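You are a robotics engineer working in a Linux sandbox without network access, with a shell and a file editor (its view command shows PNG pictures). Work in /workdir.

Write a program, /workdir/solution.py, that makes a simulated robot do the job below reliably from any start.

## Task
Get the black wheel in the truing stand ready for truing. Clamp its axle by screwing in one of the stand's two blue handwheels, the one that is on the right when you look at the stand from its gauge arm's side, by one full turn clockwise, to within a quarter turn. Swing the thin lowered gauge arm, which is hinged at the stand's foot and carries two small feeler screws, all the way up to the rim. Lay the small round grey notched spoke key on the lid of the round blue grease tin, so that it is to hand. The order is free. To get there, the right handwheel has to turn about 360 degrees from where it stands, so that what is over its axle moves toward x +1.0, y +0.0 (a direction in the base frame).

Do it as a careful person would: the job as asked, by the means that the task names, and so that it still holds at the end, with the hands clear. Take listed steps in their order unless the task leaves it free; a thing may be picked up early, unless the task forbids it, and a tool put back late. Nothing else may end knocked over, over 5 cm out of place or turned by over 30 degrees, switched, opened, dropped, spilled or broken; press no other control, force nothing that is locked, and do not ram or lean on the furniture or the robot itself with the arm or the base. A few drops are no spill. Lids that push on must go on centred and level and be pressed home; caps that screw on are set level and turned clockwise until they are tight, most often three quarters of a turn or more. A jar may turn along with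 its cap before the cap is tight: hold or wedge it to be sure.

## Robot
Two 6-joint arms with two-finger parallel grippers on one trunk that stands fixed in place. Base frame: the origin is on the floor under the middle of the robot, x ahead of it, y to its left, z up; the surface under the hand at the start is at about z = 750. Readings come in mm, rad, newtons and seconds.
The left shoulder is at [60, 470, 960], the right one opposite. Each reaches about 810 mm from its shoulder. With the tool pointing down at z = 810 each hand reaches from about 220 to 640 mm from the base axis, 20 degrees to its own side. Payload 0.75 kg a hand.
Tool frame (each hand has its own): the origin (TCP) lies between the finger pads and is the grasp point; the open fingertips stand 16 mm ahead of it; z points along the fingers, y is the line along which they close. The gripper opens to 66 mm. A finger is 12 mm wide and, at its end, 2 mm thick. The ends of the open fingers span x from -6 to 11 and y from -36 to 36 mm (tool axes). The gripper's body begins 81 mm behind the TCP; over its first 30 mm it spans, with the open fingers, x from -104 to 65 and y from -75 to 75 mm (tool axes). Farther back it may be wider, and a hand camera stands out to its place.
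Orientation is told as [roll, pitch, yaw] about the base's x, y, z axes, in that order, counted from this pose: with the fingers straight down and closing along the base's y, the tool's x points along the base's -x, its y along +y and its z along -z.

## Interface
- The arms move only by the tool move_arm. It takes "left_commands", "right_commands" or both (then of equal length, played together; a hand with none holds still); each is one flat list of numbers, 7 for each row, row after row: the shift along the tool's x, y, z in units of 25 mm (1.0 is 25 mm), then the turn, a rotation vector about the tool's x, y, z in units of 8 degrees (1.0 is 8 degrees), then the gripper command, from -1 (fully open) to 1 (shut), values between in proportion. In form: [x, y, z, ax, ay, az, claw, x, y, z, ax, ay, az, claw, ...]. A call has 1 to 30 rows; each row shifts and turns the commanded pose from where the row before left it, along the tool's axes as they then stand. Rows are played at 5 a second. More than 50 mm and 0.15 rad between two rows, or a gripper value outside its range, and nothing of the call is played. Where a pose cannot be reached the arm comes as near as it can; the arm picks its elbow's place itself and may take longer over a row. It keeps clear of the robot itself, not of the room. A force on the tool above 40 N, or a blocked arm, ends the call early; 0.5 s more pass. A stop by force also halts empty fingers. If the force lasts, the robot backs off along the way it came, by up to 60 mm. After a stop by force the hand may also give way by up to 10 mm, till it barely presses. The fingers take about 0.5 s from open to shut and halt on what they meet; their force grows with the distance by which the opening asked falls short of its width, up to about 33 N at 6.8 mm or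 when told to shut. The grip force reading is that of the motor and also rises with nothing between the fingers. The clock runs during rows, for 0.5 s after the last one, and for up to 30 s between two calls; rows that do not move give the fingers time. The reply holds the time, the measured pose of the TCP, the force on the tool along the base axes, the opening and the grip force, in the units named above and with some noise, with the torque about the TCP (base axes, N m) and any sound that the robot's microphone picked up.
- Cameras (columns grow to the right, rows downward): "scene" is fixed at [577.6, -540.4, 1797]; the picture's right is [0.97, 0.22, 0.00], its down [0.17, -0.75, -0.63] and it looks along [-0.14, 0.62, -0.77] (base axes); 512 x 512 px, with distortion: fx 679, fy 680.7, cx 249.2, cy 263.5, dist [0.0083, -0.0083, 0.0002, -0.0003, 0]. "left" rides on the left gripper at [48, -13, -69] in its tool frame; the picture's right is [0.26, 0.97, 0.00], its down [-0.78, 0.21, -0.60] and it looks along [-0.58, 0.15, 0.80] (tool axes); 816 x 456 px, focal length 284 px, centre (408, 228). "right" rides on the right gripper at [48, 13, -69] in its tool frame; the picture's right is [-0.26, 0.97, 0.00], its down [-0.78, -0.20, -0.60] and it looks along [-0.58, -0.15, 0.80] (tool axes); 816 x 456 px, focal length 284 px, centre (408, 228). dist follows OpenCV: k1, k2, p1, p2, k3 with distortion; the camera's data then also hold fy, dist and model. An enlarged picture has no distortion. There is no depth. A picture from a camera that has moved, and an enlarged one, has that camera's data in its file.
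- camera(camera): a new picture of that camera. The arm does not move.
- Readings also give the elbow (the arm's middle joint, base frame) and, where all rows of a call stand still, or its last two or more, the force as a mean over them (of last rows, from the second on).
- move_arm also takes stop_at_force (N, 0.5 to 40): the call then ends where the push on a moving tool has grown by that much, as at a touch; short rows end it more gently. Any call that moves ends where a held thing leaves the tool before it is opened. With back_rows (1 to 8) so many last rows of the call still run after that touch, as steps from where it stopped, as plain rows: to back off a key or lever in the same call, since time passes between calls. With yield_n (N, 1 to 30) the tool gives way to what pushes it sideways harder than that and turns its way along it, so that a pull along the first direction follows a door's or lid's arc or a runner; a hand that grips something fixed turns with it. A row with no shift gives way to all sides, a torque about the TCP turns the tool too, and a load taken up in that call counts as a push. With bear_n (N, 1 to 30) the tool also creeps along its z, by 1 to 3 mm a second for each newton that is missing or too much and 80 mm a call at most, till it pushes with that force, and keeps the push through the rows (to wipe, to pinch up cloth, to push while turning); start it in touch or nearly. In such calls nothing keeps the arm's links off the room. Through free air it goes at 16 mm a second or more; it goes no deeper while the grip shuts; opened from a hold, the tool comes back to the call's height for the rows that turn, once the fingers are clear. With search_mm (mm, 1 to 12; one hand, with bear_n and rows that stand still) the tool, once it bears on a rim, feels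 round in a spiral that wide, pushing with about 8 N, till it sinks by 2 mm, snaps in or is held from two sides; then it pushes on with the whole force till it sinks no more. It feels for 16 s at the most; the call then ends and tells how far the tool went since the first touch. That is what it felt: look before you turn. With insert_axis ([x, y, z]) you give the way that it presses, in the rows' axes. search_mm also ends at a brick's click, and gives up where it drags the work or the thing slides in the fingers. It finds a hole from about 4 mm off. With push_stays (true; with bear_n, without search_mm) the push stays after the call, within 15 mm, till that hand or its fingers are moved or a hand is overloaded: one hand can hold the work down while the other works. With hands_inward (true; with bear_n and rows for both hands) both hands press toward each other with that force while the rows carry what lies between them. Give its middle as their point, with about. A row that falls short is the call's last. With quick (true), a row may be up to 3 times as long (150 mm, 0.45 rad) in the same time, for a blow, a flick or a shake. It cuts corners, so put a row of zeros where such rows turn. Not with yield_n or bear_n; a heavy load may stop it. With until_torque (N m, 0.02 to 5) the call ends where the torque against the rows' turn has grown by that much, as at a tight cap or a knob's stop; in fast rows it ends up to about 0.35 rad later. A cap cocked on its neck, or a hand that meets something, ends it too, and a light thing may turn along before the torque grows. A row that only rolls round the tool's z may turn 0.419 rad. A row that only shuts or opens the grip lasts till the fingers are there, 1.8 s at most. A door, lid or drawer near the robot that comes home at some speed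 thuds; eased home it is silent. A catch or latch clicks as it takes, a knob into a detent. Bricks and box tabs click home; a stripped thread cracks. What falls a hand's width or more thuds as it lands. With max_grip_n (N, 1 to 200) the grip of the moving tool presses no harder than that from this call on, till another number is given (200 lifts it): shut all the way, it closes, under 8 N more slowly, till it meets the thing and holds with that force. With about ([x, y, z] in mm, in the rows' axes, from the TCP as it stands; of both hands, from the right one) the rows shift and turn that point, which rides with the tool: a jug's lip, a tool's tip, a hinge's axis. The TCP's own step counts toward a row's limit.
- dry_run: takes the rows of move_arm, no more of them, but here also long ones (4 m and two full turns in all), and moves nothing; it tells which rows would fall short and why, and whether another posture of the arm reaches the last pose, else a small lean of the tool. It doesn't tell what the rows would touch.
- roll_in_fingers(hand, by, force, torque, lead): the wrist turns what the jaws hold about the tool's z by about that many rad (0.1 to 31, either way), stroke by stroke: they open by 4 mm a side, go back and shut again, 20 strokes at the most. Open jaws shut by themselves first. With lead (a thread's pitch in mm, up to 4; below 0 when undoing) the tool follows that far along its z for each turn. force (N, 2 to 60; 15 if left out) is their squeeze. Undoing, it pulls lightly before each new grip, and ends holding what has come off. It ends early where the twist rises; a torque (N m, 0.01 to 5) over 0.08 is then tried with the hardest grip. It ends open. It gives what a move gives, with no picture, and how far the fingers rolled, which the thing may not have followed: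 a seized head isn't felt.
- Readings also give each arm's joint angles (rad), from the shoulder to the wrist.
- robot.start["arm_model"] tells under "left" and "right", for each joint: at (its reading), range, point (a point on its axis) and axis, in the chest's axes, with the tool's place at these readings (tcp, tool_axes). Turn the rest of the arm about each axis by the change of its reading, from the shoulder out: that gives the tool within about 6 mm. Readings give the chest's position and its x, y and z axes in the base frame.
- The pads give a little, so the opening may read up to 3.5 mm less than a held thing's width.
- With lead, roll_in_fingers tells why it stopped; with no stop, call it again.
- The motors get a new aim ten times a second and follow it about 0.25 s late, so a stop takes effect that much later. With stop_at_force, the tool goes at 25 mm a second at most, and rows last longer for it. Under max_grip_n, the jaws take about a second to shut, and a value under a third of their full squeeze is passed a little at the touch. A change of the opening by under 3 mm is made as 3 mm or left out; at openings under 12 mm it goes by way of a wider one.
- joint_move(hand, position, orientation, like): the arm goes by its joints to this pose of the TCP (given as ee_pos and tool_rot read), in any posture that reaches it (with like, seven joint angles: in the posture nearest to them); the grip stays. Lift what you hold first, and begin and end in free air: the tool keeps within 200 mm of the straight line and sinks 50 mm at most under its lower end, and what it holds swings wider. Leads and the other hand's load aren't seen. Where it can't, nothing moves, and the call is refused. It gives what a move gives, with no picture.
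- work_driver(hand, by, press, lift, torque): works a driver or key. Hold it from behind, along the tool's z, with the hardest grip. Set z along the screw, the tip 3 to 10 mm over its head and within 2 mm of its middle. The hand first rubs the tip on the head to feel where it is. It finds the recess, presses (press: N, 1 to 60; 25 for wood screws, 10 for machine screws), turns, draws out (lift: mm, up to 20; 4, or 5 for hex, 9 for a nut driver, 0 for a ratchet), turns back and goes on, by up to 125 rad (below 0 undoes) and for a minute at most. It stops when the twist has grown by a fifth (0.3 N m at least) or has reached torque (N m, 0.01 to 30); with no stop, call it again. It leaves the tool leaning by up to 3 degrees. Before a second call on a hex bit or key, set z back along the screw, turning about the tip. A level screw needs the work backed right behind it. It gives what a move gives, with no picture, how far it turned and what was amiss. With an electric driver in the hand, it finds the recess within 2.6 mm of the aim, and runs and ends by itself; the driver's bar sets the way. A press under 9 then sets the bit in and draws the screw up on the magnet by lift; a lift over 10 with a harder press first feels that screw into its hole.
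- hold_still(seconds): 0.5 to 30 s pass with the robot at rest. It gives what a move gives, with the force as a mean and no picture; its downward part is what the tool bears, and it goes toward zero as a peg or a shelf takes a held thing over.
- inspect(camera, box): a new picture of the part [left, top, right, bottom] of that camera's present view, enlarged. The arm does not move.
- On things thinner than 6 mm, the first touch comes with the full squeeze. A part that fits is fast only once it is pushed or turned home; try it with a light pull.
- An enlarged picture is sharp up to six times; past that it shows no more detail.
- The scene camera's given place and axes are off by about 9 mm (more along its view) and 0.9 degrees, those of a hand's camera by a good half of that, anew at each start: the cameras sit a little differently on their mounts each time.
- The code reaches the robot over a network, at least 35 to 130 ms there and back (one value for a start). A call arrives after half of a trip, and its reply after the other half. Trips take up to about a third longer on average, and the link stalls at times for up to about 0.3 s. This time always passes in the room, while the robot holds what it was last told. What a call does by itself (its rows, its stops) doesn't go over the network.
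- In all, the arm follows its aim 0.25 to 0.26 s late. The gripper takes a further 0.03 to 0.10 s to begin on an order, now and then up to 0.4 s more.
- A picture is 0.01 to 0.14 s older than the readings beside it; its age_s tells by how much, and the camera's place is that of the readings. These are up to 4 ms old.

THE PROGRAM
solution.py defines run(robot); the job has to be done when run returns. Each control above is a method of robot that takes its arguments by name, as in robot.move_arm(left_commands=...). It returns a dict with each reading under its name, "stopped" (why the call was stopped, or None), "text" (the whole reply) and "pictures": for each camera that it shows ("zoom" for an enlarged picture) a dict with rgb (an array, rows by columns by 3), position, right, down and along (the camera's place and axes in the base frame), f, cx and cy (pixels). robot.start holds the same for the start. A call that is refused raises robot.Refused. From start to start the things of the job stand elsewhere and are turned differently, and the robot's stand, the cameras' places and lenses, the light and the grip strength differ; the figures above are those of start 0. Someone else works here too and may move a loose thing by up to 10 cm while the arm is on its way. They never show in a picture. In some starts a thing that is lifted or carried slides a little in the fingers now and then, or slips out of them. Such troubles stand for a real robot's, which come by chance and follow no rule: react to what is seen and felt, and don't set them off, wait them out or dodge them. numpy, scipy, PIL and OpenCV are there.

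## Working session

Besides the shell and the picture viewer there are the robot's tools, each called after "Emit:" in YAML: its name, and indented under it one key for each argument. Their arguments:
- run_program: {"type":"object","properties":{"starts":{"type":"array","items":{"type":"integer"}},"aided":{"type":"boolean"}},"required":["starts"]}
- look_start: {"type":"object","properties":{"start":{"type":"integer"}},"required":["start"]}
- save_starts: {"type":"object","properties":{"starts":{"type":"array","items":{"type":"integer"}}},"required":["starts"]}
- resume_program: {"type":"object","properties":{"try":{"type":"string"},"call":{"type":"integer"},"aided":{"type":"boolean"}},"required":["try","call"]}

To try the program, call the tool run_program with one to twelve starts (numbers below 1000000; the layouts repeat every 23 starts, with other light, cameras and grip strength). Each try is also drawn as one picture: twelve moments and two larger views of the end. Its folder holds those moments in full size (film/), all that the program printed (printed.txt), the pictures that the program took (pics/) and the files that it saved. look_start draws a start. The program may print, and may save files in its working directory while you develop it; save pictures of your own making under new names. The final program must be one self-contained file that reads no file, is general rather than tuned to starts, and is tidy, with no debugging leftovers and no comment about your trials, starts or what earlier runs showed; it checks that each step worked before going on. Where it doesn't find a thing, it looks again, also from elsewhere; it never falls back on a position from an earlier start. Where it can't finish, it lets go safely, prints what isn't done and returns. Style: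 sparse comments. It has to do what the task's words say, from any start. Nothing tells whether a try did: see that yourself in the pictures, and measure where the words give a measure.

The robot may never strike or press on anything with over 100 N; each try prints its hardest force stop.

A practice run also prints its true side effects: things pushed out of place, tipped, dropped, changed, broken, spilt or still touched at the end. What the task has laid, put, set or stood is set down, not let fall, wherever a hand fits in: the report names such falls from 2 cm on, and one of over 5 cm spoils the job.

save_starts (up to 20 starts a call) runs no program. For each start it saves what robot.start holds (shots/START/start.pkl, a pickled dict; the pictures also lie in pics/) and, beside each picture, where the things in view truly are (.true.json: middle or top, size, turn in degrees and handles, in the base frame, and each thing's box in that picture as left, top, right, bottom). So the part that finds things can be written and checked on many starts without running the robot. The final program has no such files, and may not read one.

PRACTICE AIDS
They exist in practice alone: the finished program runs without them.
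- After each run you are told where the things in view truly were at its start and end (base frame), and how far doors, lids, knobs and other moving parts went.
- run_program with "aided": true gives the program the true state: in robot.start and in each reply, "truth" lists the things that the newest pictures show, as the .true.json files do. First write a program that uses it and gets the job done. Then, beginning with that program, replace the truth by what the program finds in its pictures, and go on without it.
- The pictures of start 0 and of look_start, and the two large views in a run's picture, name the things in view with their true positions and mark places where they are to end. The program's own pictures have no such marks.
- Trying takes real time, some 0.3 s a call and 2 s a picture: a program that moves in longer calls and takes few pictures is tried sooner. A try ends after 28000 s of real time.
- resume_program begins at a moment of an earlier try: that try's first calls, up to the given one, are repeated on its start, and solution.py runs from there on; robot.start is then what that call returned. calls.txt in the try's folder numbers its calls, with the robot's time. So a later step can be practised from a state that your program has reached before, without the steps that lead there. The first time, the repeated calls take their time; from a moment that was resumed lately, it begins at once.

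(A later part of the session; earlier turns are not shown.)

```bash
cd /workdir; python3 - <<'E'
from PIL import Image
import pickle
W=Image.new('RGB',(1632,456*4))
for j,i in enumerate([5,15,18,10]):
    W.paste(Image.open(f'/workdir/shots/{i}/pics/000_right.png'),(0,j*456))
    W.paste(Image.open(f'/workdir/shots/{i}/pics/000_left.png'),(816,j*456))
W.save('/workdir/pics/m_hand.png')
print(pickle.load(open('shots/18/start.pkl','rb'))['text'])
print(pickle.load(open('shots/18/start.pkl','rb'))['arm_model'])
for i in range(40):
    s=pickle.load(open(f'shots/{i}/start.pkl','rb'))
    print(i,[ (c,p['f'],p['cx'],p['cy'],p.get('model'),p['rgb'].shape[:2]) for c,p in s['pictures'].items()], s['right_ee_pos'])
E
```

```text
time_s: 0.0
left_ee_pos: [187.9, 469.8, 912.9]
left_tool_rot: [-0.002, -0.183, 0.0]
left_wrist_force: [-0.2, -0.7, 0.2]
left_ft_torque: [0.05, 0.07, 0.02]
left_width: 66.0
left_gripper_force: 0.1
left_joint angles: [-0.002, -0.892, 0.0, 2.752, 0.002, 1.098, -0.003]
left_elbow: [-136.1, 470.2, 1194.8]
right_ee_pos: [187.8, -470.1, 914.0]
right_tool_rot: [-0.002, -0.201, -0.002]
right_wrist_force: [1.0, 0.7, 0.0]
right_ft_torque: [-0.01, -0.01, 0.0]
right_width: 66.0
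right_gripper_force: 0.2
right_joint angles: [0.002, -0.911, 0.0, 2.756, -0.003, 1.098, 0.003]
right_elbow: [-141.2, -470.0, 1191.0]
chest position: [-0.0, 0.0, 960.1]
chest axes: [[1.0, 0.0, 0.0], [0.0, 1.0, 0.0], [0.0, 0.0, 1.0]]
{'left': {'at': [-0.00192, -0.89151, 0.0, 2.75169, 0.00192, 1.09834, -0.00332], 'range': [[-3.05433, 3.05433], [-1.81514, 1.22173], [0.0, 0.0], [0.03491, 3.10669], [-3.05433, 3.05433], [-1.8326, 2.19911], [-3.05433, 3.05433]], 'point': [[60.0, 470.0, -48.1], [60.0, 470.0, 0.0], [60.0, 470.0, 0.0], [-136.0, 469.6, 234.8], [55.7, 470.0, 177.7], [151.5, 470.2, 149.2], [170.6, 470.0, 46.2]], 'axis': [[0.0, 0.0, -1.0], [-0.0019, 1.0, 0.0], [0.0, 0.0, 0.0], [-0.0019, 1.0, 0.0], [-0.9585, -0.0018, 0.2852], [-0.0025, 1.0, -0.0019], [-0.1822, 0.0014, 0.9833]], 'slides': [False, False, False, False, False, False, False], 'tcp': [188.0, 469.9, -47.2], 'tool_axes': [[-0.9831, -0.0002, -0.183], [0.0001, 1.0, -0.0014], [0.183, -0.0014, -0.9831]]}, 'right': {'at': [0.00244, -0.91176, 0.0, 2.75605, -0.00279, 1.09746, 0.00436], 'range': [[-3.05433, 3.05433], [-1.81514, 1.22173], [0.0, 0.0], [0.03491, 3.10669], [-3.05433, 3.05433], [-1.8326, 2.19911], [-3.05433, 3.05433]], 'point': [[60.0, -470.0, -48.0], [60.0, -470.0, 0.0], [60.0, -470.0, 0.0], [-140.7, -470.5, 230.8], [51.9, -470.0, 176.8], [148.1, -469.8, 149.7], [168.9, -470.0, 47.1]], 'axis': [[0.0, 0.0, 1.0], [-0.0025, 1.0, 0.0], [0.0, 0.0, 0.0], [-0.0025, 1.0, 0.0], [0.9628, 0.0024, -0.2702], [-0.0032, 1.0, -0.0027], [0.1985, -0.002, -0.9801]], 'slides': [False, False, False, False, False, False, False], 'tcp': [187.9, -470.2, -46.0], 'tool_axes': [[-0.9799, 0.0014, -0.1993], [0.0018, 1.0, -0.0017], [0.1993, -0.002, -0.9799]]}}
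0 [('scene', 679.0, 249.2, 263.5, 'radial', (512, 512)), ('right', 284.2, 408.0, 228.0, None, (456, 816)), ('left', 284.2, 408.0, 228.0, None, (456, 816))] [300.3, -469.7, 1158.3]
1 [('scene', 697.9, 249.2, 263.5, 'radial', (512, 512)), ('right', 284.2, 408.0, 228.0, None, (456, 816)), ('left', 284.2, 408.0, 228.0, None, (456, 816))] [300.4, -469.6, 1158.7]
2 [('scene', 697.9, 249.2, 263.5, 'radial', (512, 512)), ('right', 284.2, 408.0, 228.0, None, (456, 816)), ('left', 284.2, 408.0, 228.0, None, (456, 816))] [300.7, -470.3, 1158.2]
3 [('scene', 470.5, 249.2, 263.5, 'radial', (512, 512)), ('right', 284.2, 408.0, 228.0, None, (456, 816)), ('left', 284.2, 408.0, 228.0, None, (456, 816))] [300.5, -470.2, 1158.6]
4 [('scene', 477.9, 249.2, 263.5, 'radial', (512, 512)), ('right', 284.2, 408.0, 228.0, None, (456, 816)), ('left', 284.2, 408.0, 228.0, None, (456, 816))] [300.5, -470.5, 1158.6]
5 [('scene', 365.3, 249.2, 263.5, 'radial', (512, 512)), ('right', 284.2, 408.0, 228.0, None, (456, 816)), ('left', 284.2, 408.0, 228.0, None, (456, 816))] [144.1, -721.0, 1233.6]
6 [('scene', 376.6, 249.2, 263.5, 'radial', (512, 512)), ('right', 284.2, 408.0, 228.0, None, (456, 816)), ('left', 284.2, 408.0, 228.0, None, (456, 816))] [300.7, -469.5, 1158.6]
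7 [('scene', 420.2, 249.2, 263.5, 'radial', (512, 512)), ('right', 284.2, 408.0, 228.0, None, (456, 816)), ('left', 284.2, 408.0, 228.0, None, (456, 816))] [300.5, -469.6, 1158.1]
8 [('scene', 420.9, 249.2, 263.5, 'radial', (512, 512)), ('right', 284.2, 408.0, 228.0, None, (456, 816)), ('left', 284.2, 408.0, 228.0, None, (456, 816))] [300.4, -470.0, 1158.0]
9 [('scene', 491.0, 249.2, 263.5, 'radial', (512, 512)), ('right', 284.2, 408.0, 228.0, None, (456, 816)), ('left', 284.2, 408.0, 228.0, None, (456, 816))] [300.3, -470.2, 1158.3]
10 [('scene', 500.8, 249.2, 263.5, 'radial', (512, 512)), ('right', 284.2, 408.0, 228.0, None, (456, 816)), ('left', 284.2, 408.0, 228.0, None, (456, 816))] [300.4, -470.3, 1158.5]
11 [('scene', 429.1, 249.2, 263.5, 'radial', (512, 512)), ('right', 284.2, 408.0, 228.0, None, (456, 816)), ('left', 284.2, 408.0, 228.0, None, (456, 816))] [300.6, -470.3, 1158.0]
12 [('scene', 513.1, 249.2, 263.5, 'radial', (512, 512)), ('right', 284.2, 408.0, 228.0, None, (456, 816)), ('left', 284.2, 408.0, 228.0, None, (456, 816))] [300.5, -470.2, 1158.3]
13 [('scene', 510.9, 249.2, 263.5, 'radial', (512, 512)), ('right', 284.2, 408.0, 228.0, None, (456, 816)), ('left', 284.2, 408.0, 228.0, None, (456, 816))] [300.5, -470.1, 1159.0]
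14 [('scene', 561.1, 249.2, 263.5, 'radial', (512, 512)), ('right', 284.2, 408.0, 228.0, None, (456, 816)), ('left', 284.2, 408.0, 228.0, None, (456, 816))] [300.4, -470.3, 1158.4]
15 [('scene', 550.0, 249.2, 263.5, 'radial', (512, 512)), ('right', 284.2, 408.0, 228.0, None, (456, 816)), ('left', 284.2, 408.0, 228.0, None, (456, 816))] [288.4, -303.7, 1236.9]
16 [('scene', 569.2, 249.2, 263.5, 'radial', (512, 512)), ('right', 284.2, 408.0, 228.0, None, (456, 816)), ('left', 284.2, 408.0, 228.0, None, (456, 816))] [300.4, -470.2, 1158.3]
17 [('scene', 483.2, 249.2, 263.5, 'radial', (512, 512)), ('right', 284.2, 408.0, 228.0, None, (456, 816)), ('left', 284.2, 408.0, 228.0, None, (456, 816))] [300.4, -470.5, 1158.4]
18 [('scene', 373.0, 249.2, 263.5, 'radial', (512, 512)), ('right', 284.2, 408.0, 228.0, None, (456, 816)), ('left', 284.2, 408.0, 228.0, None, (456, 816))] [187.8, -470.1, 914.0]
19 [('scene', 689.8, 249.2, 263.5, 'radial', (512, 512)), ('right', 284.2, 408.0, 228.0, None, (456, 816)), ('left', 284.2, 408.0, 228.0, None, (456, 816))] [300.7, -470.1, 1158.8]
20 [('scene', 506.4, 249.2, 263.5, 'radial', (512, 512)), ('right', 284.2, 408.0, 228.0, None, (456, 816)), ('left', 284.2, 408.0, 228.0, None, (456, 816))] [300.2, -470.1, 1157.8]
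21 [('scene', 514.9, 249.2, 263.5, 'radial', (512, 512)), ('right', 284.2, 408.0, 228.0, None, (456, 816)), ('left', 284.2, 408.0, 228.0, None, (456, 816))] [300.6, -469.7, 1158.1]
22 [('scene', 496.2, 249.2, 263.5, 'radial', (512, 512)), ('right', 284.2, 408.0, 228.0, None, (456, 816)), ('left', 284.2, 408.0, 228.0, None, (456, 816))] [300.7, -469.7, 1158.1]
23 [('scene', 441.7, 249.2, 263.5, 'radial', (512, 512)), ('right', 284.2, 408.0, 228.0, None, (456, 816)), ('left', 284.2, 408.0, 228.0, None, (456, 816))] [300.3, -469.6, 1158.2]
24 [('scene', 516.6, 249.2, 263.5, 'radial', (512, 512)), ('right', 284.2, 408.0, 228.0, None, (456, 816)), ('left', 284.2, 408.0, 228.0, None, (456, 816))] [300.3, -469.5, 1158.8]
25 [('scene', 605.3, 249.2, 263.5, 'radial', (512, 512)), ('right', 284.2, 408.0, 228.0, None, (456, 816)), ('left', 284.2, 408.0, 228.0, None, (456, 816))] [300.6, -470.4, 1158.3]
26 [('scene', 464.0, 249.2, 263.5, 'radial', (512, 512)), ('right', 284.2, 408.0, 228.0, None, (456, 816)), ('left', 284.2, 408.0, 228.0, None, (456, 816))] [300.5, -470.6, 1158.5]
27 [('scene', 565.3, 249.2, 263.5, 'radial', (512, 512)), ('right', 284.2, 408.0, 228.0, None, (456, 816)), ('left', 284.2, 408.0, 228.0, None, (456, 816))] [300.4, -470.5, 1158.7]
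28 [('scene', 340.2, 249.2, 263.5, 'radial', (512, 512)), ('right', 284.2, 408.0, 228.0, None, (456, 816)), ('left', 284.2, 408.0, 228.0, None, (456, 816))] [143.9, -720.8, 1234.2]
29 [('scene', 379.9, 249.2, 263.5, 'radial', (512, 512)), ('right', 284.2, 408.0, 228.0, None, (456, 816)), ('left', 284.2, 408.0, 228.0, None, (456, 816))] [300.9, -469.8, 1158.6]
30 [('scene', 453.9, 249.2, 263.5, 'radial', (512, 512)), ('right', 284.2, 408.0, 228.0, None, (456, 816)), ('left', 284.2, 408.0, 228.0, None, (456, 816))] [300.6, -469.6, 1158.2]
31 [('scene', 358.8, 249.2, 263.5, 'radial', (512, 512)), ('right', 284.2, 408.0, 228.0, None, (456, 816)), ('left', 284.2, 408.0, 228.0, None, (456, 816))] [300.5, -470.0, 1157.9]
32 [('scene', 373.9, 249.2, 263.5, 'radial', (512, 512)), ('right', 284.2, 408.0, 228.0, None, (456, 816)), ('left', 284.2, 408.0, 228.0, None, (456, 816))] [300.4, -470.2, 1158.3]
33 [('scene', 512.1, 249.2, 263.5, 'radial', (512, 512)), ('right', 284.2, 408.0, 228.0, None, (456, 816)), ('left', 284.2, 408.0, 228.0, None, (456, 816))] [300.4, -470.0, 1158.7]
34 [('scene', 416.4, 249.2, 263.5, 'radial', (512, 512)), ('right', 284.2, 408.0, 228.0, None, (456, 816)), ('left', 284.2, 408.0, 228.0, None, (456, 816))] [300.4, -470.4, 1158.3]
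35 [('scene', 491.3, 249.2, 263.5, 'radial', (512, 512)), ('right', 284.2, 408.0, 228.0, None, (456, 816)), ('left', 284.2, 408.0, 228.0, None, (456, 816))] [300.8, -470.1, 1158.6]
36 [('scene', 695.2, 249.2, 263.5, 'radial', (512, 512)), ('right', 284.2, 408.0, 228.0, None, (456, 816)), ('left', 284.2, 408.0, 228.0, None, (456, 816))] [300.5, -470.1, 1158.8]
37 [('scene', 444.0, 249.2, 263.5, 'radial', (512, 512)), ('right', 284.2, 408.0, 228.0, None, (456, 816)), ('left', 284.2, 408.0, 228.0, None, (456, 816))] [300.7, -470.0, 1158.5]
38 [('scene', 491.2, 249.2, 263.5, 'radial', (512, 512)), ('right', 284.2, 408.0, 228.0, None, (456, 816)), ('left', 284.2, 408.0, 228.0, None, (456, 816))] [287.4, -304.0, 1236.9]
39 [('scene', 697.9, 249.2, 263.5, 'radial', (512, 512)), ('right', 284.2, 408.0, 228.0, None, (456, 816)), ('left', 284.2, 408.0, 228.0, None, (456, 816))] [300.3, -470.2, 1158.5]
```

View /workdir/pics/m_hand.png

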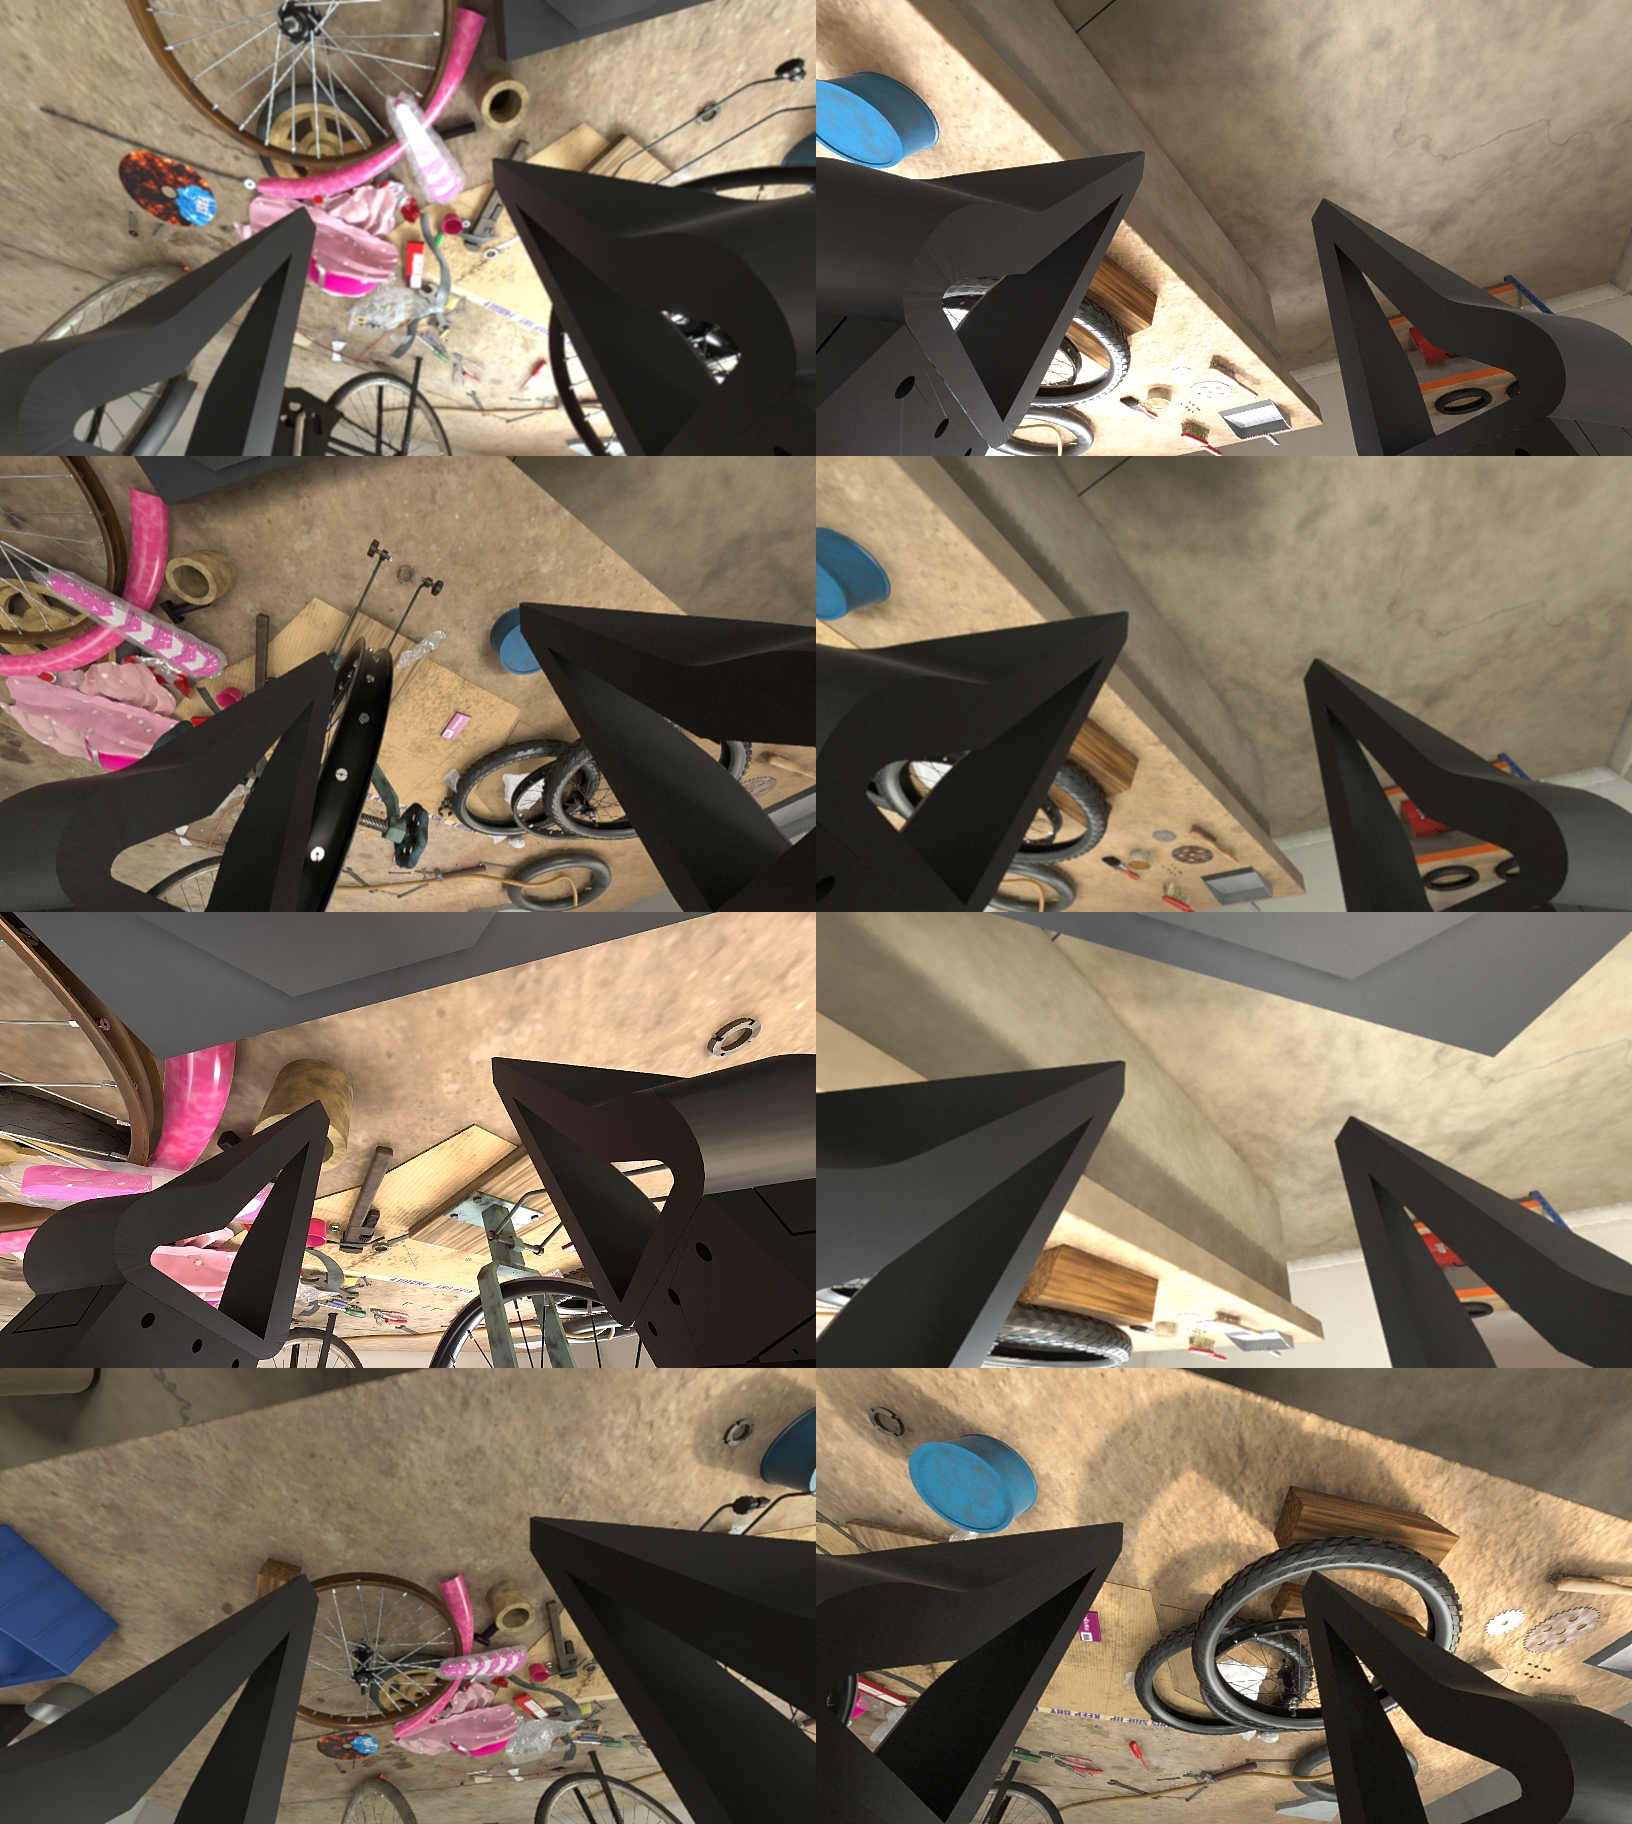

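```bash
cd /workdir; python3 - <<'E'
import pickle, numpy as np
from scipy.spatial.transform import Rotation as Ro
np.set_printoptions(precision=2,suppress=True,linewidth=200)
R0=np.diag([-1.,1,-1])
for i in range(0,24):
    s=pickle.load(open(f'shots/{i}/start.pkl','rb'))
    out=[]
    for h in ['left','right']:
        R=Ro.from_euler('xyz',s[h+'_tool_rot']).as_matrix()@R0
        p=s['pictures'][h]
        out+= [R.T@(p['position']-np.array(s[h+'_ee_pos'])), R.T@p['along']]
    print(i,*out)
E
cat > solution.py <<'E'
import numpy as np
def run(robot):
    print([a for a in dir(robot) if not a.startswith('_')])
    for t in robot.start['truth']:
        print(t)
    sc=robot.start['pictures']['scene']
    def proj(P):
        d=np.array(P)-sc['position']
        z=d@sc['along']
        return sc['cx']+sc['f']*(d@sc['right'])/z, sc['cy']+sc['f']*(d@sc['down'])/z, sc['f']/z
    T={t['name']:t for t in robot.start['truth']}
    for P,r in [(T['right handwheel']['centre'],80),(T['gauge arm']['handles'][0],110),(T['gauge arm']['pivot'],130),(T['round spoke key']['centre'],60),(T['blue grease tin']['centre'],100),(T['right handwheel']['pivot'],330)]:
        u,v,s=proj(P)
        r=r*s
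        z=robot.inspect(camera='scene',box=[int(max(0,u-r)),int(max(0,v-r)),int(min(512,u+r)),int(min(512,v+r))])
        print({k:(v.shape if k=='rgb' else v) for k,v in z['pictures']['zoom'].items()}, z['time_s'])
E
```

```text
0 [ 47.17 -12.49 -69.87] [-0.58  0.15  0.8 ] [ 47.85  12.68 -69.24] [-0.58 -0.15  0.8 ]
1 [ 46.99 -12.4  -69.77] [-0.58  0.15  0.8 ] [ 47.33  12.41 -69.32] [-0.58 -0.15  0.8 ]
2 [ 46.77 -12.93 -70.05] [-0.58  0.15  0.8 ] [ 47.65  12.4  -69.36] [-0.58 -0.16  0.8 ]
3 [ 47.19 -12.5  -69.67] [-0.58  0.15  0.8 ] [ 47.61  12.19 -69.48] [-0.58 -0.15  0.8 ]
4 [ 47.85 -13.6  -69.91] [-0.58  0.15  0.8 ] [ 48.17  12.67 -69.29] [-0.58 -0.15  0.8 ]
5 [ 48.82 -12.16 -69.98] [-0.58  0.15  0.8 ] [ 47.77  13.18 -69.58] [-0.58 -0.15  0.8 ]
6 [ 46.63 -12.49 -69.97] [-0.58  0.15  0.8 ] [ 47.69  12.05 -69.24] [-0.58 -0.15  0.8 ]
7 [ 46.66 -12.94 -69.9 ] [-0.58  0.15  0.8 ] [ 47.76  12.43 -69.34] [-0.58 -0.15  0.8 ]
8 [ 46.89 -13.26 -70.4 ] [-0.58  0.15  0.8 ] [ 48.16  12.6  -69.24] [-0.58 -0.15  0.8 ]
9 [ 47.83 -11.79 -69.86] [-0.58  0.15  0.8 ] [ 47.42  12.52 -69.29] [-0.58 -0.15  0.8 ]
10 [ 48.32 -11.66 -70.19] [-0.58  0.15  0.8 ] [ 47.45  12.92 -69.58] [-0.58 -0.15  0.8 ]
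11 [ 47.8  -11.91 -69.89] [-0.58  0.15  0.8 ] [ 47.32  12.79 -69.56] [-0.58 -0.15  0.8 ]
12 [ 47.1  -13.79 -69.98] [-0.58  0.15  0.8 ] [ 48.1   12.37 -69.49] [-0.58 -0.15  0.8 ]
13 [ 48.13 -11.86 -69.76] [-0.58  0.15  0.8 ] [ 47.5   12.57 -69.24] [-0.58 -0.15  0.8 ]
14 [ 48.66 -12.2  -70.16] [-0.58  0.15  0.8 ] [ 47.42  13.03 -68.98] [-0.58 -0.15  0.8 ]
15 [ 48.91 -11.84 -70.24] [-0.58  0.15  0.8 ] [ 47.77  13.19 -69.26] [-0.58 -0.15  0.8 ]
16 [ 47.07 -12.66 -69.96] [-0.58  0.15  0.8 ] [ 47.75  12.36 -69.27] [-0.58 -0.15  0.8 ]
17 [ 47.46 -13.61 -69.88] [-0.58  0.15  0.8 ] [ 48.23  12.41 -69.38] [-0.58 -0.15  0.8 ]
18 [ 47.53 -13.54 -70.09] [-0.58  0.15  0.8 ] [ 48.02  12.54 -69.51] [-0.58 -0.15  0.8 ]
19 [ 48.76 -12.06 -70.19] [-0.58  0.15  0.8 ] [ 47.58  13.1  -69.04] [-0.58 -0.15  0.8 ]
20 [ 48.76 -12.96 -70.09] [-0.58  0.15  0.8 ] [ 47.57  12.96 -69.47] [-0.58 -0.15  0.8 ]
21 [ 48.39 -11.5  -70.16] [-0.58  0.15  0.8 ] [ 47.31  12.85 -69.34] [-0.58 -0.15  0.8 ]
22 [ 48.11 -13.87 -70.29] [-0.58  0.15  0.8 ] [ 48.31  13.04 -69.34] [-0.58 -0.15  0.8 ]
23 [ 48.16 -13.2  -69.96] [-0.58  0.15  0.8 ] [ 48.04  12.93 -69.54] [-0.58 -0.15  0.8 ]
```

Emit:
run_program:
  starts: [0,17]
  aided: true

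```text
start 0: the program crashed; ended at 0 s after 1 calls; force stops 0; side effects: none; picture: runs/004_start0/film.png
truly, at the start (base frame, mm): right handwheel middle [656.0, -133.0, 1092.0], turned to -360.0 degrees (shut 2160.0, open -3240.0); gauge arm middle [512.0, 26.0, 856.0], turned to 30.2 degrees (shut 0.0, open 32.0); round spoke key middle [401.0, 35.0, 753.0], turned -174.0 degrees; blue grease tin middle [382.0, 310.0, 786.0], turned 16.0 degrees
truly, at the end (base frame, mm): right handwheel middle [656.0, -133.0, 1092.0], turned to -360.0 degrees (shut 2160.0, open -3240.0); gauge arm middle [512.0, 26.0, 856.0], turned to 30.2 degrees (shut 0.0, open 32.0); round spoke key middle [401.0, 35.0, 753.0], turned -174.0 degrees; blue grease tin middle [382.0, 310.0, 786.0], turned 16.0 degrees
truly, parts that move: right handwheel turns from 2160 (shut) to -3240 (open) degrees: -360 at the start, -360 to -360 on the way, -360 at the end; gauge arm turns from 0 (shut) to 32 (open) degrees: 30.2 at the start, 30.2 to 30.2 on the way, 30.2 at the end
['Refused', 'start']
{'name': 'right handwheel', 'centre': [656.0, -133.0, 1092.0], 'handles': [[656.0, -136.0, 1092.0]], 'moves': 'turns', 'axis': [0.0, 1.0, 0.05], 'pivot': [656.0, -70.0, 1095.0], 'now': -360.0, 'shut_open': [2160.0, -3240.0]}
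{'name': 'gauge arm', 'centre': [512.0, 26.0, 856.0], 'handles': [[411.0, 51.0, 888.0]], 'moves': 'turns', 'axis': [0.0, -1.0, -0.05], 'pivot': [638.0, 36.0, 840.0], 'now': 30.2, 'shut_open': [0.0, 32.0]}
{'name': 'round spoke key', 'centre': [401.0, 35.0, 753.0], 'size': [35.0, 35.0, 7.0], 'yaw': -174.0, 'tilt': 0, 'foot_top_z': [750.0, 757.0]}
{'name': 'blue grease tin', 'centre': [382.0, 310.0, 786.0], 'size': [120.0, 120.0, 72.0], 'yaw': 16.0, 'tilt': 0, 'foot_top_z': [750.0, 822.0]}
Traceback (most recent call last):
  File "solution.py", line 16, in run
    print({k:(v.shape if k=='rgb' else v) for k,v in z['pictures']['zoom'].items()}, z['time_s'])
                                                                                     ~^^^^^^^^^^
KeyError: 'time_s'

start 17: the program crashed; ended at 0 s after 1 calls; force stops 0; side effects: none; picture: runs/004_start17/film.png
truly, at the start (base frame, mm): right handwheel middle [656.0, -83.0, 1092.0], turned to -360.0 degrees (shut 2160.0, open -3240.0); gauge arm middle [512.0, 76.0, 856.0], turned to 30.2 degrees (shut 0.0, open 32.0); round spoke key middle [337.0, 245.0, 753.0], turned -61.0 degrees; blue grease tin middle [451.0, 325.0, 786.0], turned -162.0 degrees; left feeler screw middle [395.0, 113.0, 914.0], turned to 0.0 degrees (shut 2160.0, open -1440.0); left handwheel middle [656.0, 210.0, 1106.0], turned to 0.0 degrees (shut 540.0, open -5400.0)
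truly, at the end (base frame, mm): right handwheel middle [656.0, -83.0, 1092.0], turned to -360.0 degrees (shut 2160.0, open -3240.0); gauge arm middle [512.0, 76.0, 856.0], turned to 30.2 degrees (shut 0.0, open 32.0); round spoke key middle [337.0, 245.0, 753.0], turned -61.0 degrees; blue grease tin middle [451.0, 325.0, 786.0], turned -162.0 degrees; left feeler screw middle [395.0, 113.0, 914.0], turned to 0.0 degrees (shut 2160.0, open -1440.0); left handwheel middle [656.0, 210.0, 1106.0], turned to 0.0 degrees (shut 540.0, open -5400.0)
truly, parts that move: right handwheel turns from 2160 (shut) to -3240 (open) degrees: -360 at the start, -360 to -360 on the way, -360 at the end; gauge arm turns from 0 (shut) to 32 (open) degrees: 30.2 at the start, 30.2 to 30.2 on the way, 30.2 at the end; left feeler screw turns from 2160 (shut) to -1440 (open) degrees: 0 at the start, 0 to 0 on the way, 0 at the end; left handwheel turns from 540 (shut) to -5400 (open) degrees: 0 at the start, 0 to 0 on the way, 0 at the end
['Refused', 'start']
{'name': 'right handwheel', 'centre': [656.0, -83.0, 1092.0], 'handles': [[656.0, -86.0, 1092.0]], 'moves': 'turns', 'axis': [0.0, 1.0, 0.05], 'pivot': [656.0, -20.0, 1095.0], 'now': -360.0, 'shut_open': [2160.0, -3240.0]}
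{'name': 'gauge arm', 'centre': [512.0, 76.0, 856.0], 'handles': [[411.0, 101.0, 888.0]], 'moves': 'turns', 'axis': [0.0, -1.0, -0.05], 'pivot': [638.0, 86.0, 840.0], 'now': 30.2, 'shut_open': [0.0, 32.0]}
{'name': 'round spoke key', 'centre': [337.0, 245.0, 753.0], 'size': [35.0, 35.0, 7.0], 'yaw': -61.0, 'tilt': 0, 'foot_top_z': [750.0, 757.0]}
{'name': 'blue grease tin', 'centre': [451.0, 325.0, 786.0], 'size': [120.0, 120.0, 72.0], 'yaw': -162.0, 'tilt': 0, 'foot_top_z': [750.0, 822.0]}
{'name': 'left feeler screw', 'centre': [395.0, 113.0, 914.0], 'handles': [[395.0, 115.0, 914.0]], 'moves': 'turns', 'axis': [0.0, -1.0, -0.05], 'pivot': [395.0, 87.0, 913.0], 'now': 0.0, 'shut_open': [2160.0, -1440.0]}
{'name': 'left handwheel', 'centre': [656.0, 210.0, 1106.0], 'handles': [[656.0, 215.0, 1106.0]], 'moves': 'turns', 'axis': [0.0, -1.0, -0.05], 'pivot': [656.0, 132.0, 1102.0], 'now': 0.0, 'shut_open': [540.0, -5400.0]}
Traceback (most recent call last):
  File "solution.py", line 16, in run
    print({k:(v.shape if k=='rgb' else v) for k,v in z['pictures']['zoom'].items()}, z['time_s'])
                                                                                     ~^^^^^^^^^^
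KeyError: 'time_s'
```

```bash
cd /workdir; sed -i "s/, z\['time_s'\])/, list(z))/" solution.py; sed -i '/for t in robot.start\[.truth.\]:/,+1d' solution.py; cat solution.py | head -8
```

```text
import numpy as np
def run(robot):
    print([a for a in dir(robot) if not a.startswith('_')])
    sc=robot.start['pictures']['scene']
    def proj(P):
        d=np.array(P)-sc['position']
        z=d@sc['along']
        return sc['cx']+sc['f']*(d@sc['right'])/z, sc['cy']+sc['f']*(d@sc['down'])/z, sc['f']/z
```

Emit:
run_program:
  starts: [0,17,13]
  aided: true

```text
start 0: the program ran to its end; ended at 1 s after 6 calls; force stops 0; side effects: none; picture: runs/005_start0/film.png
truly, at the start (base frame, mm): right handwheel middle [656.0, -133.0, 1092.0], turned to -360.0 degrees (shut 2160.0, open -3240.0); gauge arm middle [512.0, 26.0, 856.0], turned to 30.2 degrees (shut 0.0, open 32.0); round spoke key middle [401.0, 35.0, 753.0], turned -174.0 degrees; blue grease tin middle [382.0, 310.0, 786.0], turned 16.0 degrees
truly, at the end (base frame, mm): right handwheel middle [656.0, -133.0, 1092.0], turned to -360.0 degrees (shut 2160.0, open -3240.0); gauge arm middle [512.0, 26.0, 856.0], turned to 30.2 degrees (shut 0.0, open 32.0); round spoke key middle [401.0, 35.0, 753.0], turned -174.0 degrees; blue grease tin middle [382.0, 310.0, 786.0], turned 16.0 degrees
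truly, parts that move: right handwheel turns from 2160 (shut) to -3240 (open) degrees: -360 at the start, -360 to -360 on the way, -360 at the end; gauge arm turns from 0 (shut) to 32 (open) degrees: 30.2 at the start, 30.2 to 30.2 on the way, 30.2 at the end
['Refused', 'start']
{'position': array([ 577.6, -540.4, 1797. ]), 'right': array([0.9745, 0.2245, 0.    ]), 'down': array([ 0.1735, -0.7532, -0.6345]), 'along': array([-0.1424,  0.6183, -0.773 ]), 'f': 2521.8, 'cx': -281.5, 'cy': -234.7, 'age_s': 0.11, 'rgb': (512, 512, 3)} ['stopped', 'text', '3.71 times; it has an f, cx and cy of its own', 'truth', 'pictures']
{'position': array([ 577.6, -540.4, 1797. ]), 'right': array([0.9745, 0.2245, 0.    ]), 'down': array([ 0.1735, -0.7532, -0.6345]), 'along': array([-0.1424,  0.6183, -0.773 ]), 'f': 2538.5, 'cx': 325.8, 'cy': 21.0, 'age_s': 0.1, 'rgb': (512, 512, 3)} ['stopped', 'text', '3.74 times; it has an f, cx and cy of its own', 'truth', 'pictures']
{'position': array([ 577.6, -540.4, 1797. ]), 'right': array([0.9745, 0.2245, 0.    ]), 'down': array([ 0.1735, -0.7532, -0.6345]), 'along': array([-0.1424,  0.6183, -0.773 ]), 'f': 2139.9, 'cx': -112.1, 'cy': -102.1, 'age_s': 0.089, 'rgb': (512, 512, 3)} ['stopped', 'text', '3.15 times; it has an f, cx and cy of its own', 'truth', 'pictures']
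{'position': array([ 577.6, -540.4, 1797. ]), 'right': array([0.9745, 0.2245, 0.    ]), 'down': array([ 0.1735, -0.7532, -0.6345]), 'along': array([-0.1424,  0.6183, -0.773 ]), 'f': 5055.7, 'cx': 443.3, 'cy': -582.8, 'age_s': 0.112, 'rgb': (512, 512, 3)} ['stopped', 'text', '7.45 times; it has an f, cx and cy of its own', 'truth', 'pictures']
{'position': array([ 577.6, -540.4, 1797. ]), 'right': array([0.9745, 0.2245, 0.    ]), 'down': array([ 0.1735, -0.7532, -0.6345]), 'along': array([-0.1424,  0.6183, -0.773 ]), 'f': 3410.0, 'cx': 256.9, 'cy': 343.6, 'age_s': 0.102, 'rgb': (512, 512, 3)} ['stopped', 'text', '5.02 times; it has an f, cx and cy of its own', 'truth', 'pictures']
{'position': array([ 577.6, -540.4, 1797. ]), 'right': array([0.9745, 0.2245, 0.    ]), 'down': array([ 0.1735, -0.7532, -0.6345]), 'along': array([-0.1424,  0.6183, -0.773 ]), 'f': 801.8, 'cx': 200.0, 'cy': 219.5, 'age_s': 0.092, 'rgb': (512, 512, 3)} ['stopped', 'text', '1.18 times; it has an f, cx and cy of its own', 'truth', 'pictures']

start 17: the program ran to its end; ended at 1 s after 6 calls; force stops 0; side effects: none; picture: runs/005_start17/film.png
truly, at the start (base frame, mm): right handwheel middle [656.0, -83.0, 1092.0], turned to -360.0 degrees (shut 2160.0, open -3240.0); gauge arm middle [512.0, 76.0, 856.0], turned to 30.2 degrees (shut 0.0, open 32.0); round spoke key middle [337.0, 245.0, 753.0], turned -61.0 degrees; blue grease tin middle [451.0, 325.0, 786.0], turned -162.0 degrees; left feeler screw middle [395.0, 113.0, 914.0], turned to 0.0 degrees (shut 2160.0, open -1440.0); left handwheel middle [656.0, 210.0, 1106.0], turned to 0.0 degrees (shut 540.0, open -5400.0)
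truly, at the end (base frame, mm): right handwheel middle [656.0, -83.0, 1092.0], turned to -360.0 degrees (shut 2160.0, open -3240.0); gauge arm middle [512.0, 76.0, 856.0], turned to 30.2 degrees (shut 0.0, open 32.0); round spoke key middle [337.0, 245.0, 753.0], turned -61.0 degrees; blue grease tin middle [451.0, 325.0, 786.0], turned -162.0 degrees; spoke nipple middle [534.0, -371.0, 809.0], turned to 0.0 degrees (shut 720.0, open -900.0); left feeler screw middle [395.0, 113.0, 914.0], turned to 0.0 degrees (shut 2160.0, open -1440.0); left handwheel middle [656.0, 210.0, 1106.0], turned to 0.0 degrees (shut 540.0, open -5400.0); spoke nipple middle [469.0, 57.0, 1146.0], turned to -20.0 degrees (shut 720.0, open -900.0); spoke nipple middle [463.0, 56.0, 1103.0], turned to -75.0 degrees (shut 720.0, open -900.0)
truly, parts that move: right handwheel turns from 2160 (shut) to -3240 (open) degrees: -360 at the start, -360 to -360 on the way, -360 at the end; gauge arm turns from 0 (shut) to 32 (open) degrees: 30.2 at the start, 30.2 to 30.2 on the way, 30.2 at the end; left feeler screw turns from 2160 (shut) to -1440 (open) degrees: 0 at the start, 0 to 0 on the way, 0 at the end; left handwheel turns from 540 (shut) to -5400 (open) degrees: 0 at the start, 0 to 0 on the way, 0 at the end; spoke nipple turns from 720 (shut) to -900 (open) degrees: -75 at the start, -75 to -75 on the way, -75 at the end; spoke nipple turns from 720 (shut) to -900 (open) degrees: 0 at the start, 0 to 0 on the way, 0 at the end; spoke nipple turns from 720 (shut) to -900 (open) degrees: -20 at the start, -20 to -20 on the way, -20 at the end; spoke nipple turns from 720 (shut) to -900 (open) degrees: -75 at the start, -75 to -75 on the way, -75 at the end
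['Refused', 'start']
{'position': array([-168.2,  376.6, 1685.4]), 'right': array([-0.5902, -0.8073,  0.    ]), 'down': array([-0.529 ,  0.3867, -0.7554]), 'along': array([ 0.6098, -0.4458, -0.6553]), 'f': 3533.8, 'cx': 630.2, 'cy': 792.1, 'age_s': 0.019, 'rgb': (512, 512, 3)} ['stopped', 'text', '7.31 times; it has an f, cx and cy of its own', 'truth', 'pictures']
{'position': array([-168.2,  376.6, 1685.4]), 'right': array([-0.5902, -0.8073,  0.    ]), 'down': array([-0.529 ,  0.3867, -0.7554]), 'along': array([ 0.6098, -0.4458, -0.6553]), 'f': 2321.2, 'cx': 535.3, 'cy': -179.8, 'age_s': 0.046, 'rgb': (512, 512, 3)} ['stopped', 'text', '4.80 times; it has an f, cx and cy of its own', 'truth', 'pictures']
{'position': array([-168.2,  376.6, 1685.4]), 'right': array([-0.5902, -0.8073,  0.    ]), 'down': array([-0.529 ,  0.3867, -0.7554]), 'along': array([ 0.6098, -0.4458, -0.6553]), 'f': 2314.0, 'cx': 732.9, 'cy': 62.5, 'age_s': 0.05, 'rgb': (512, 512, 3)} ['stopped', 'text', '4.79 times; it has an f, cx and cy of its own', 'truth', 'pictures']
{'position': array([-168.2,  376.6, 1685.4]), 'right': array([-0.5902, -0.8073,  0.    ]), 'down': array([-0.529 ,  0.3867, -0.7554]), 'along': array([ 0.6098, -0.4458, -0.6553]), 'f': 4127.6, 'cx': 1067.7, 'cy': -1364.3, 'age_s': 0.034, 'rgb': (512, 512, 3)} ['stopped', 'text', '8.54 times; it has an f, cx and cy of its own', 'truth', 'pictures']
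{'position': array([-168.2,  376.6, 1685.4]), 'right': array([-0.5902, -0.8073,  0.    ]), 'down': array([-0.529 ,  0.3867, -0.7554]), 'along': array([ 0.6098, -0.4458, -0.6553]), 'f': 2535.2, 'cx': 1086.9, 'cy': -587.9, 'age_s': 0.017, 'rgb': (512, 512, 3)} ['stopped', 'text', '5.25 times; it has an f, cx and cy of its own', 'truth', 'pictures']
{'position': array([-168.2,  376.6, 1685.4]), 'right': array([-0.5902, -0.8073,  0.    ]), 'down': array([-0.529 ,  0.3867, -0.7554]), 'along': array([ 0.6098, -0.4458, -0.6553]), 'f': 827.4, 'cx': 385.2, 'cy': 367.6, 'age_s': 0.034, 'rgb': (512, 512, 3)} ['stopped', 'text', '1.71 times; it has an f, cx and cy of its own', 'truth', 'pictures']

start 13: the program ran to its end; ended at 1 s after 6 calls; force stops 0; side effects: none; picture: runs/005_start13/film.png
truly, at the start (base frame, mm): right handwheel middle [656.0, -133.0, 1092.0], turned to -360.0 degrees (shut 2160.0, open -3240.0); gauge arm middle [512.0, 26.0, 856.0], turned to 30.2 degrees (shut 0.0, open 32.0); round spoke key middle [275.0, 24.0, 753.0], turned 173.0 degrees; blue grease tin middle [395.0, 278.0, 786.0], turned -7.0 degrees
truly, at the end (base frame, mm): right handwheel middle [656.0, -133.0, 1092.0], turned to -360.0 degrees (shut 2160.0, open -3240.0); gauge arm middle [512.0, 26.0, 856.0], turned to 30.2 degrees (shut 0.0, open 32.0); round spoke key middle [275.0, 24.0, 753.0], turned 173.0 degrees; blue grease tin middle [395.0, 278.0, 786.0], turned -7.0 degrees
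truly, parts that move: right handwheel turns from 2160 (shut) to -3240 (open) degrees: -360 at the start, -360 to -360 on the way, -360 at the end; gauge arm turns from 0 (shut) to 32 (open) degrees: 30.2 at the start, 30.2 to 30.2 on the way, 30.2 at the end
['Refused', 'start']
{'position': array([ 591. ,  667.6, 1682.2]), 'right': array([-0.9579,  0.2872,  0.    ]), 'down': array([ 0.1993,  0.6648, -0.7199]), 'along': array([-0.2068, -0.6896, -0.6941]), 'f': 3047.0, 'cx': 1198.1, 'cy': 562.1, 'age_s': 0.134, 'rgb': (512, 512, 3)} ['stopped', 'text', '5.96 times; it has an f, cx and cy of its own', 'truth', 'pictures']
{'position': array([ 591. ,  667.6, 1682.2]), 'right': array([-0.9579,  0.2872,  0.    ]), 'down': array([ 0.1993,  0.6648, -0.7199]), 'along': array([-0.2068, -0.6896, -0.6941]), 'f': 2356.0, 'cx': 268.3, 'cy': -33.8, 'age_s': 0.114, 'rgb': (512, 512, 3)} ['stopped', 'text', '4.61 times; it has an f, cx and cy of its own', 'truth', 'pictures']
{'position': array([ 591. ,  667.6, 1682.2]), 'right': array([-0.9579,  0.2872,  0.    ]), 'down': array([ 0.1993,  0.6648, -0.7199]), 'along': array([-0.2068, -0.6896, -0.6941]), 'f': 1984.2, 'cx': 702.6, 'cy': -125.3, 'age_s': 0.117, 'rgb': (512, 512, 3)} ['stopped', 'text', '3.88 times; it has an f, cx and cy of its own', 'truth', 'pictures']
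{'position': array([ 591. ,  667.6, 1682.2]), 'right': array([-0.9579,  0.2872,  0.    ]), 'down': array([ 0.1993,  0.6648, -0.7199]), 'along': array([-0.2068, -0.6896, -0.6941]), 'f': 4935.9, 'cx': -239.4, 'cy': -495.4, 'age_s': 0.131, 'rgb': (512, 512, 3)} ['stopped', 'text', '9.66 times; it has an f, cx and cy of its own', 'truth', 'pictures']
{'position': array([ 591. ,  667.6, 1682.2]), 'right': array([-0.9579,  0.2872,  0.    ]), 'down': array([ 0.1993,  0.6648, -0.7199]), 'along': array([-0.2068, -0.6896, -0.6941]), 'f': 2379.0, 'cx': 66.0, 'cy': -625.3, 'age_s': 0.121, 'rgb': (512, 512, 3)} ['stopped', 'text', '4.66 times; it has an f, cx and cy of its own', 'truth', 'pictures']
{'position': array([ 591. ,  667.6, 1682.2]), 'right': array([-0.9579,  0.2872,  0.    ]), 'down': array([ 0.1993,  0.6648, -0.7199]), 'along': array([-0.2068, -0.6896, -0.6941]), 'f': 701.8, 'cx': 362.8, 'cy': 299.0, 'age_s': 0.134, 'rgb': (512, 512, 3)} ['stopped', 'text', '1.37 times; it has an f, cx and cy of its own', 'truth', 'pictures']
```

```bash
cd /workdir; ls runs/005_start0 runs/005_start0/pics; cat > mont.py <<'E'
import sys
from PIL import Image, ImageDraw
def mont(files, out, cols=3, scale=1.0, label=True):
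    ims=[Image.open(f).convert('RGB') for f in files]
    if scale!=1: ims=[i.resize((int(i.width*scale),int(i.height*scale)),Image.LANCZOS) for i in ims]
    w=max(i.width for i in ims);h=max(i.height for i in ims)
    rows=(len(ims)+cols-1)//cols
    W=Image.new('RGB',(w*cols,h*rows))
    for k,i in enumerate(ims):
        if label: ImageDraw.Draw(i).text((3,3),'/'.join(files[k].split('/')[-3:]),fill=(255,255,0))
        W.paste(i,((k%cols)*w,(k//cols)*h))
    W.save(out)
if __name__=='__main__':
    mont(sys.argv[4:],sys.argv[1],int(sys.argv[2]),float(sys.argv[3]))
E
python3 mont.py pics/m.png 3 1 runs/005_start0/pics/*zoom*.png;python3 mont.py pics/m2.png 3 1 runs/005_start17/pics/*zoom*.png
```

```text
runs/005_start0:
calls.txt
film
film.png
pics
printed.txt
solution.py

runs/005_start0/pics:
000_left.json
000_left.png
000_right.json
000_right.png
000_scene.json
000_scene.png
001_zoom.json
001_zoom.png
002_zoom.json
002_zoom.png
003_zoom.json
003_zoom.png
004_zoom.json
004_zoom.png
005_zoom.json
005_zoom.png
006_zoom.json
006_zoom.png
```

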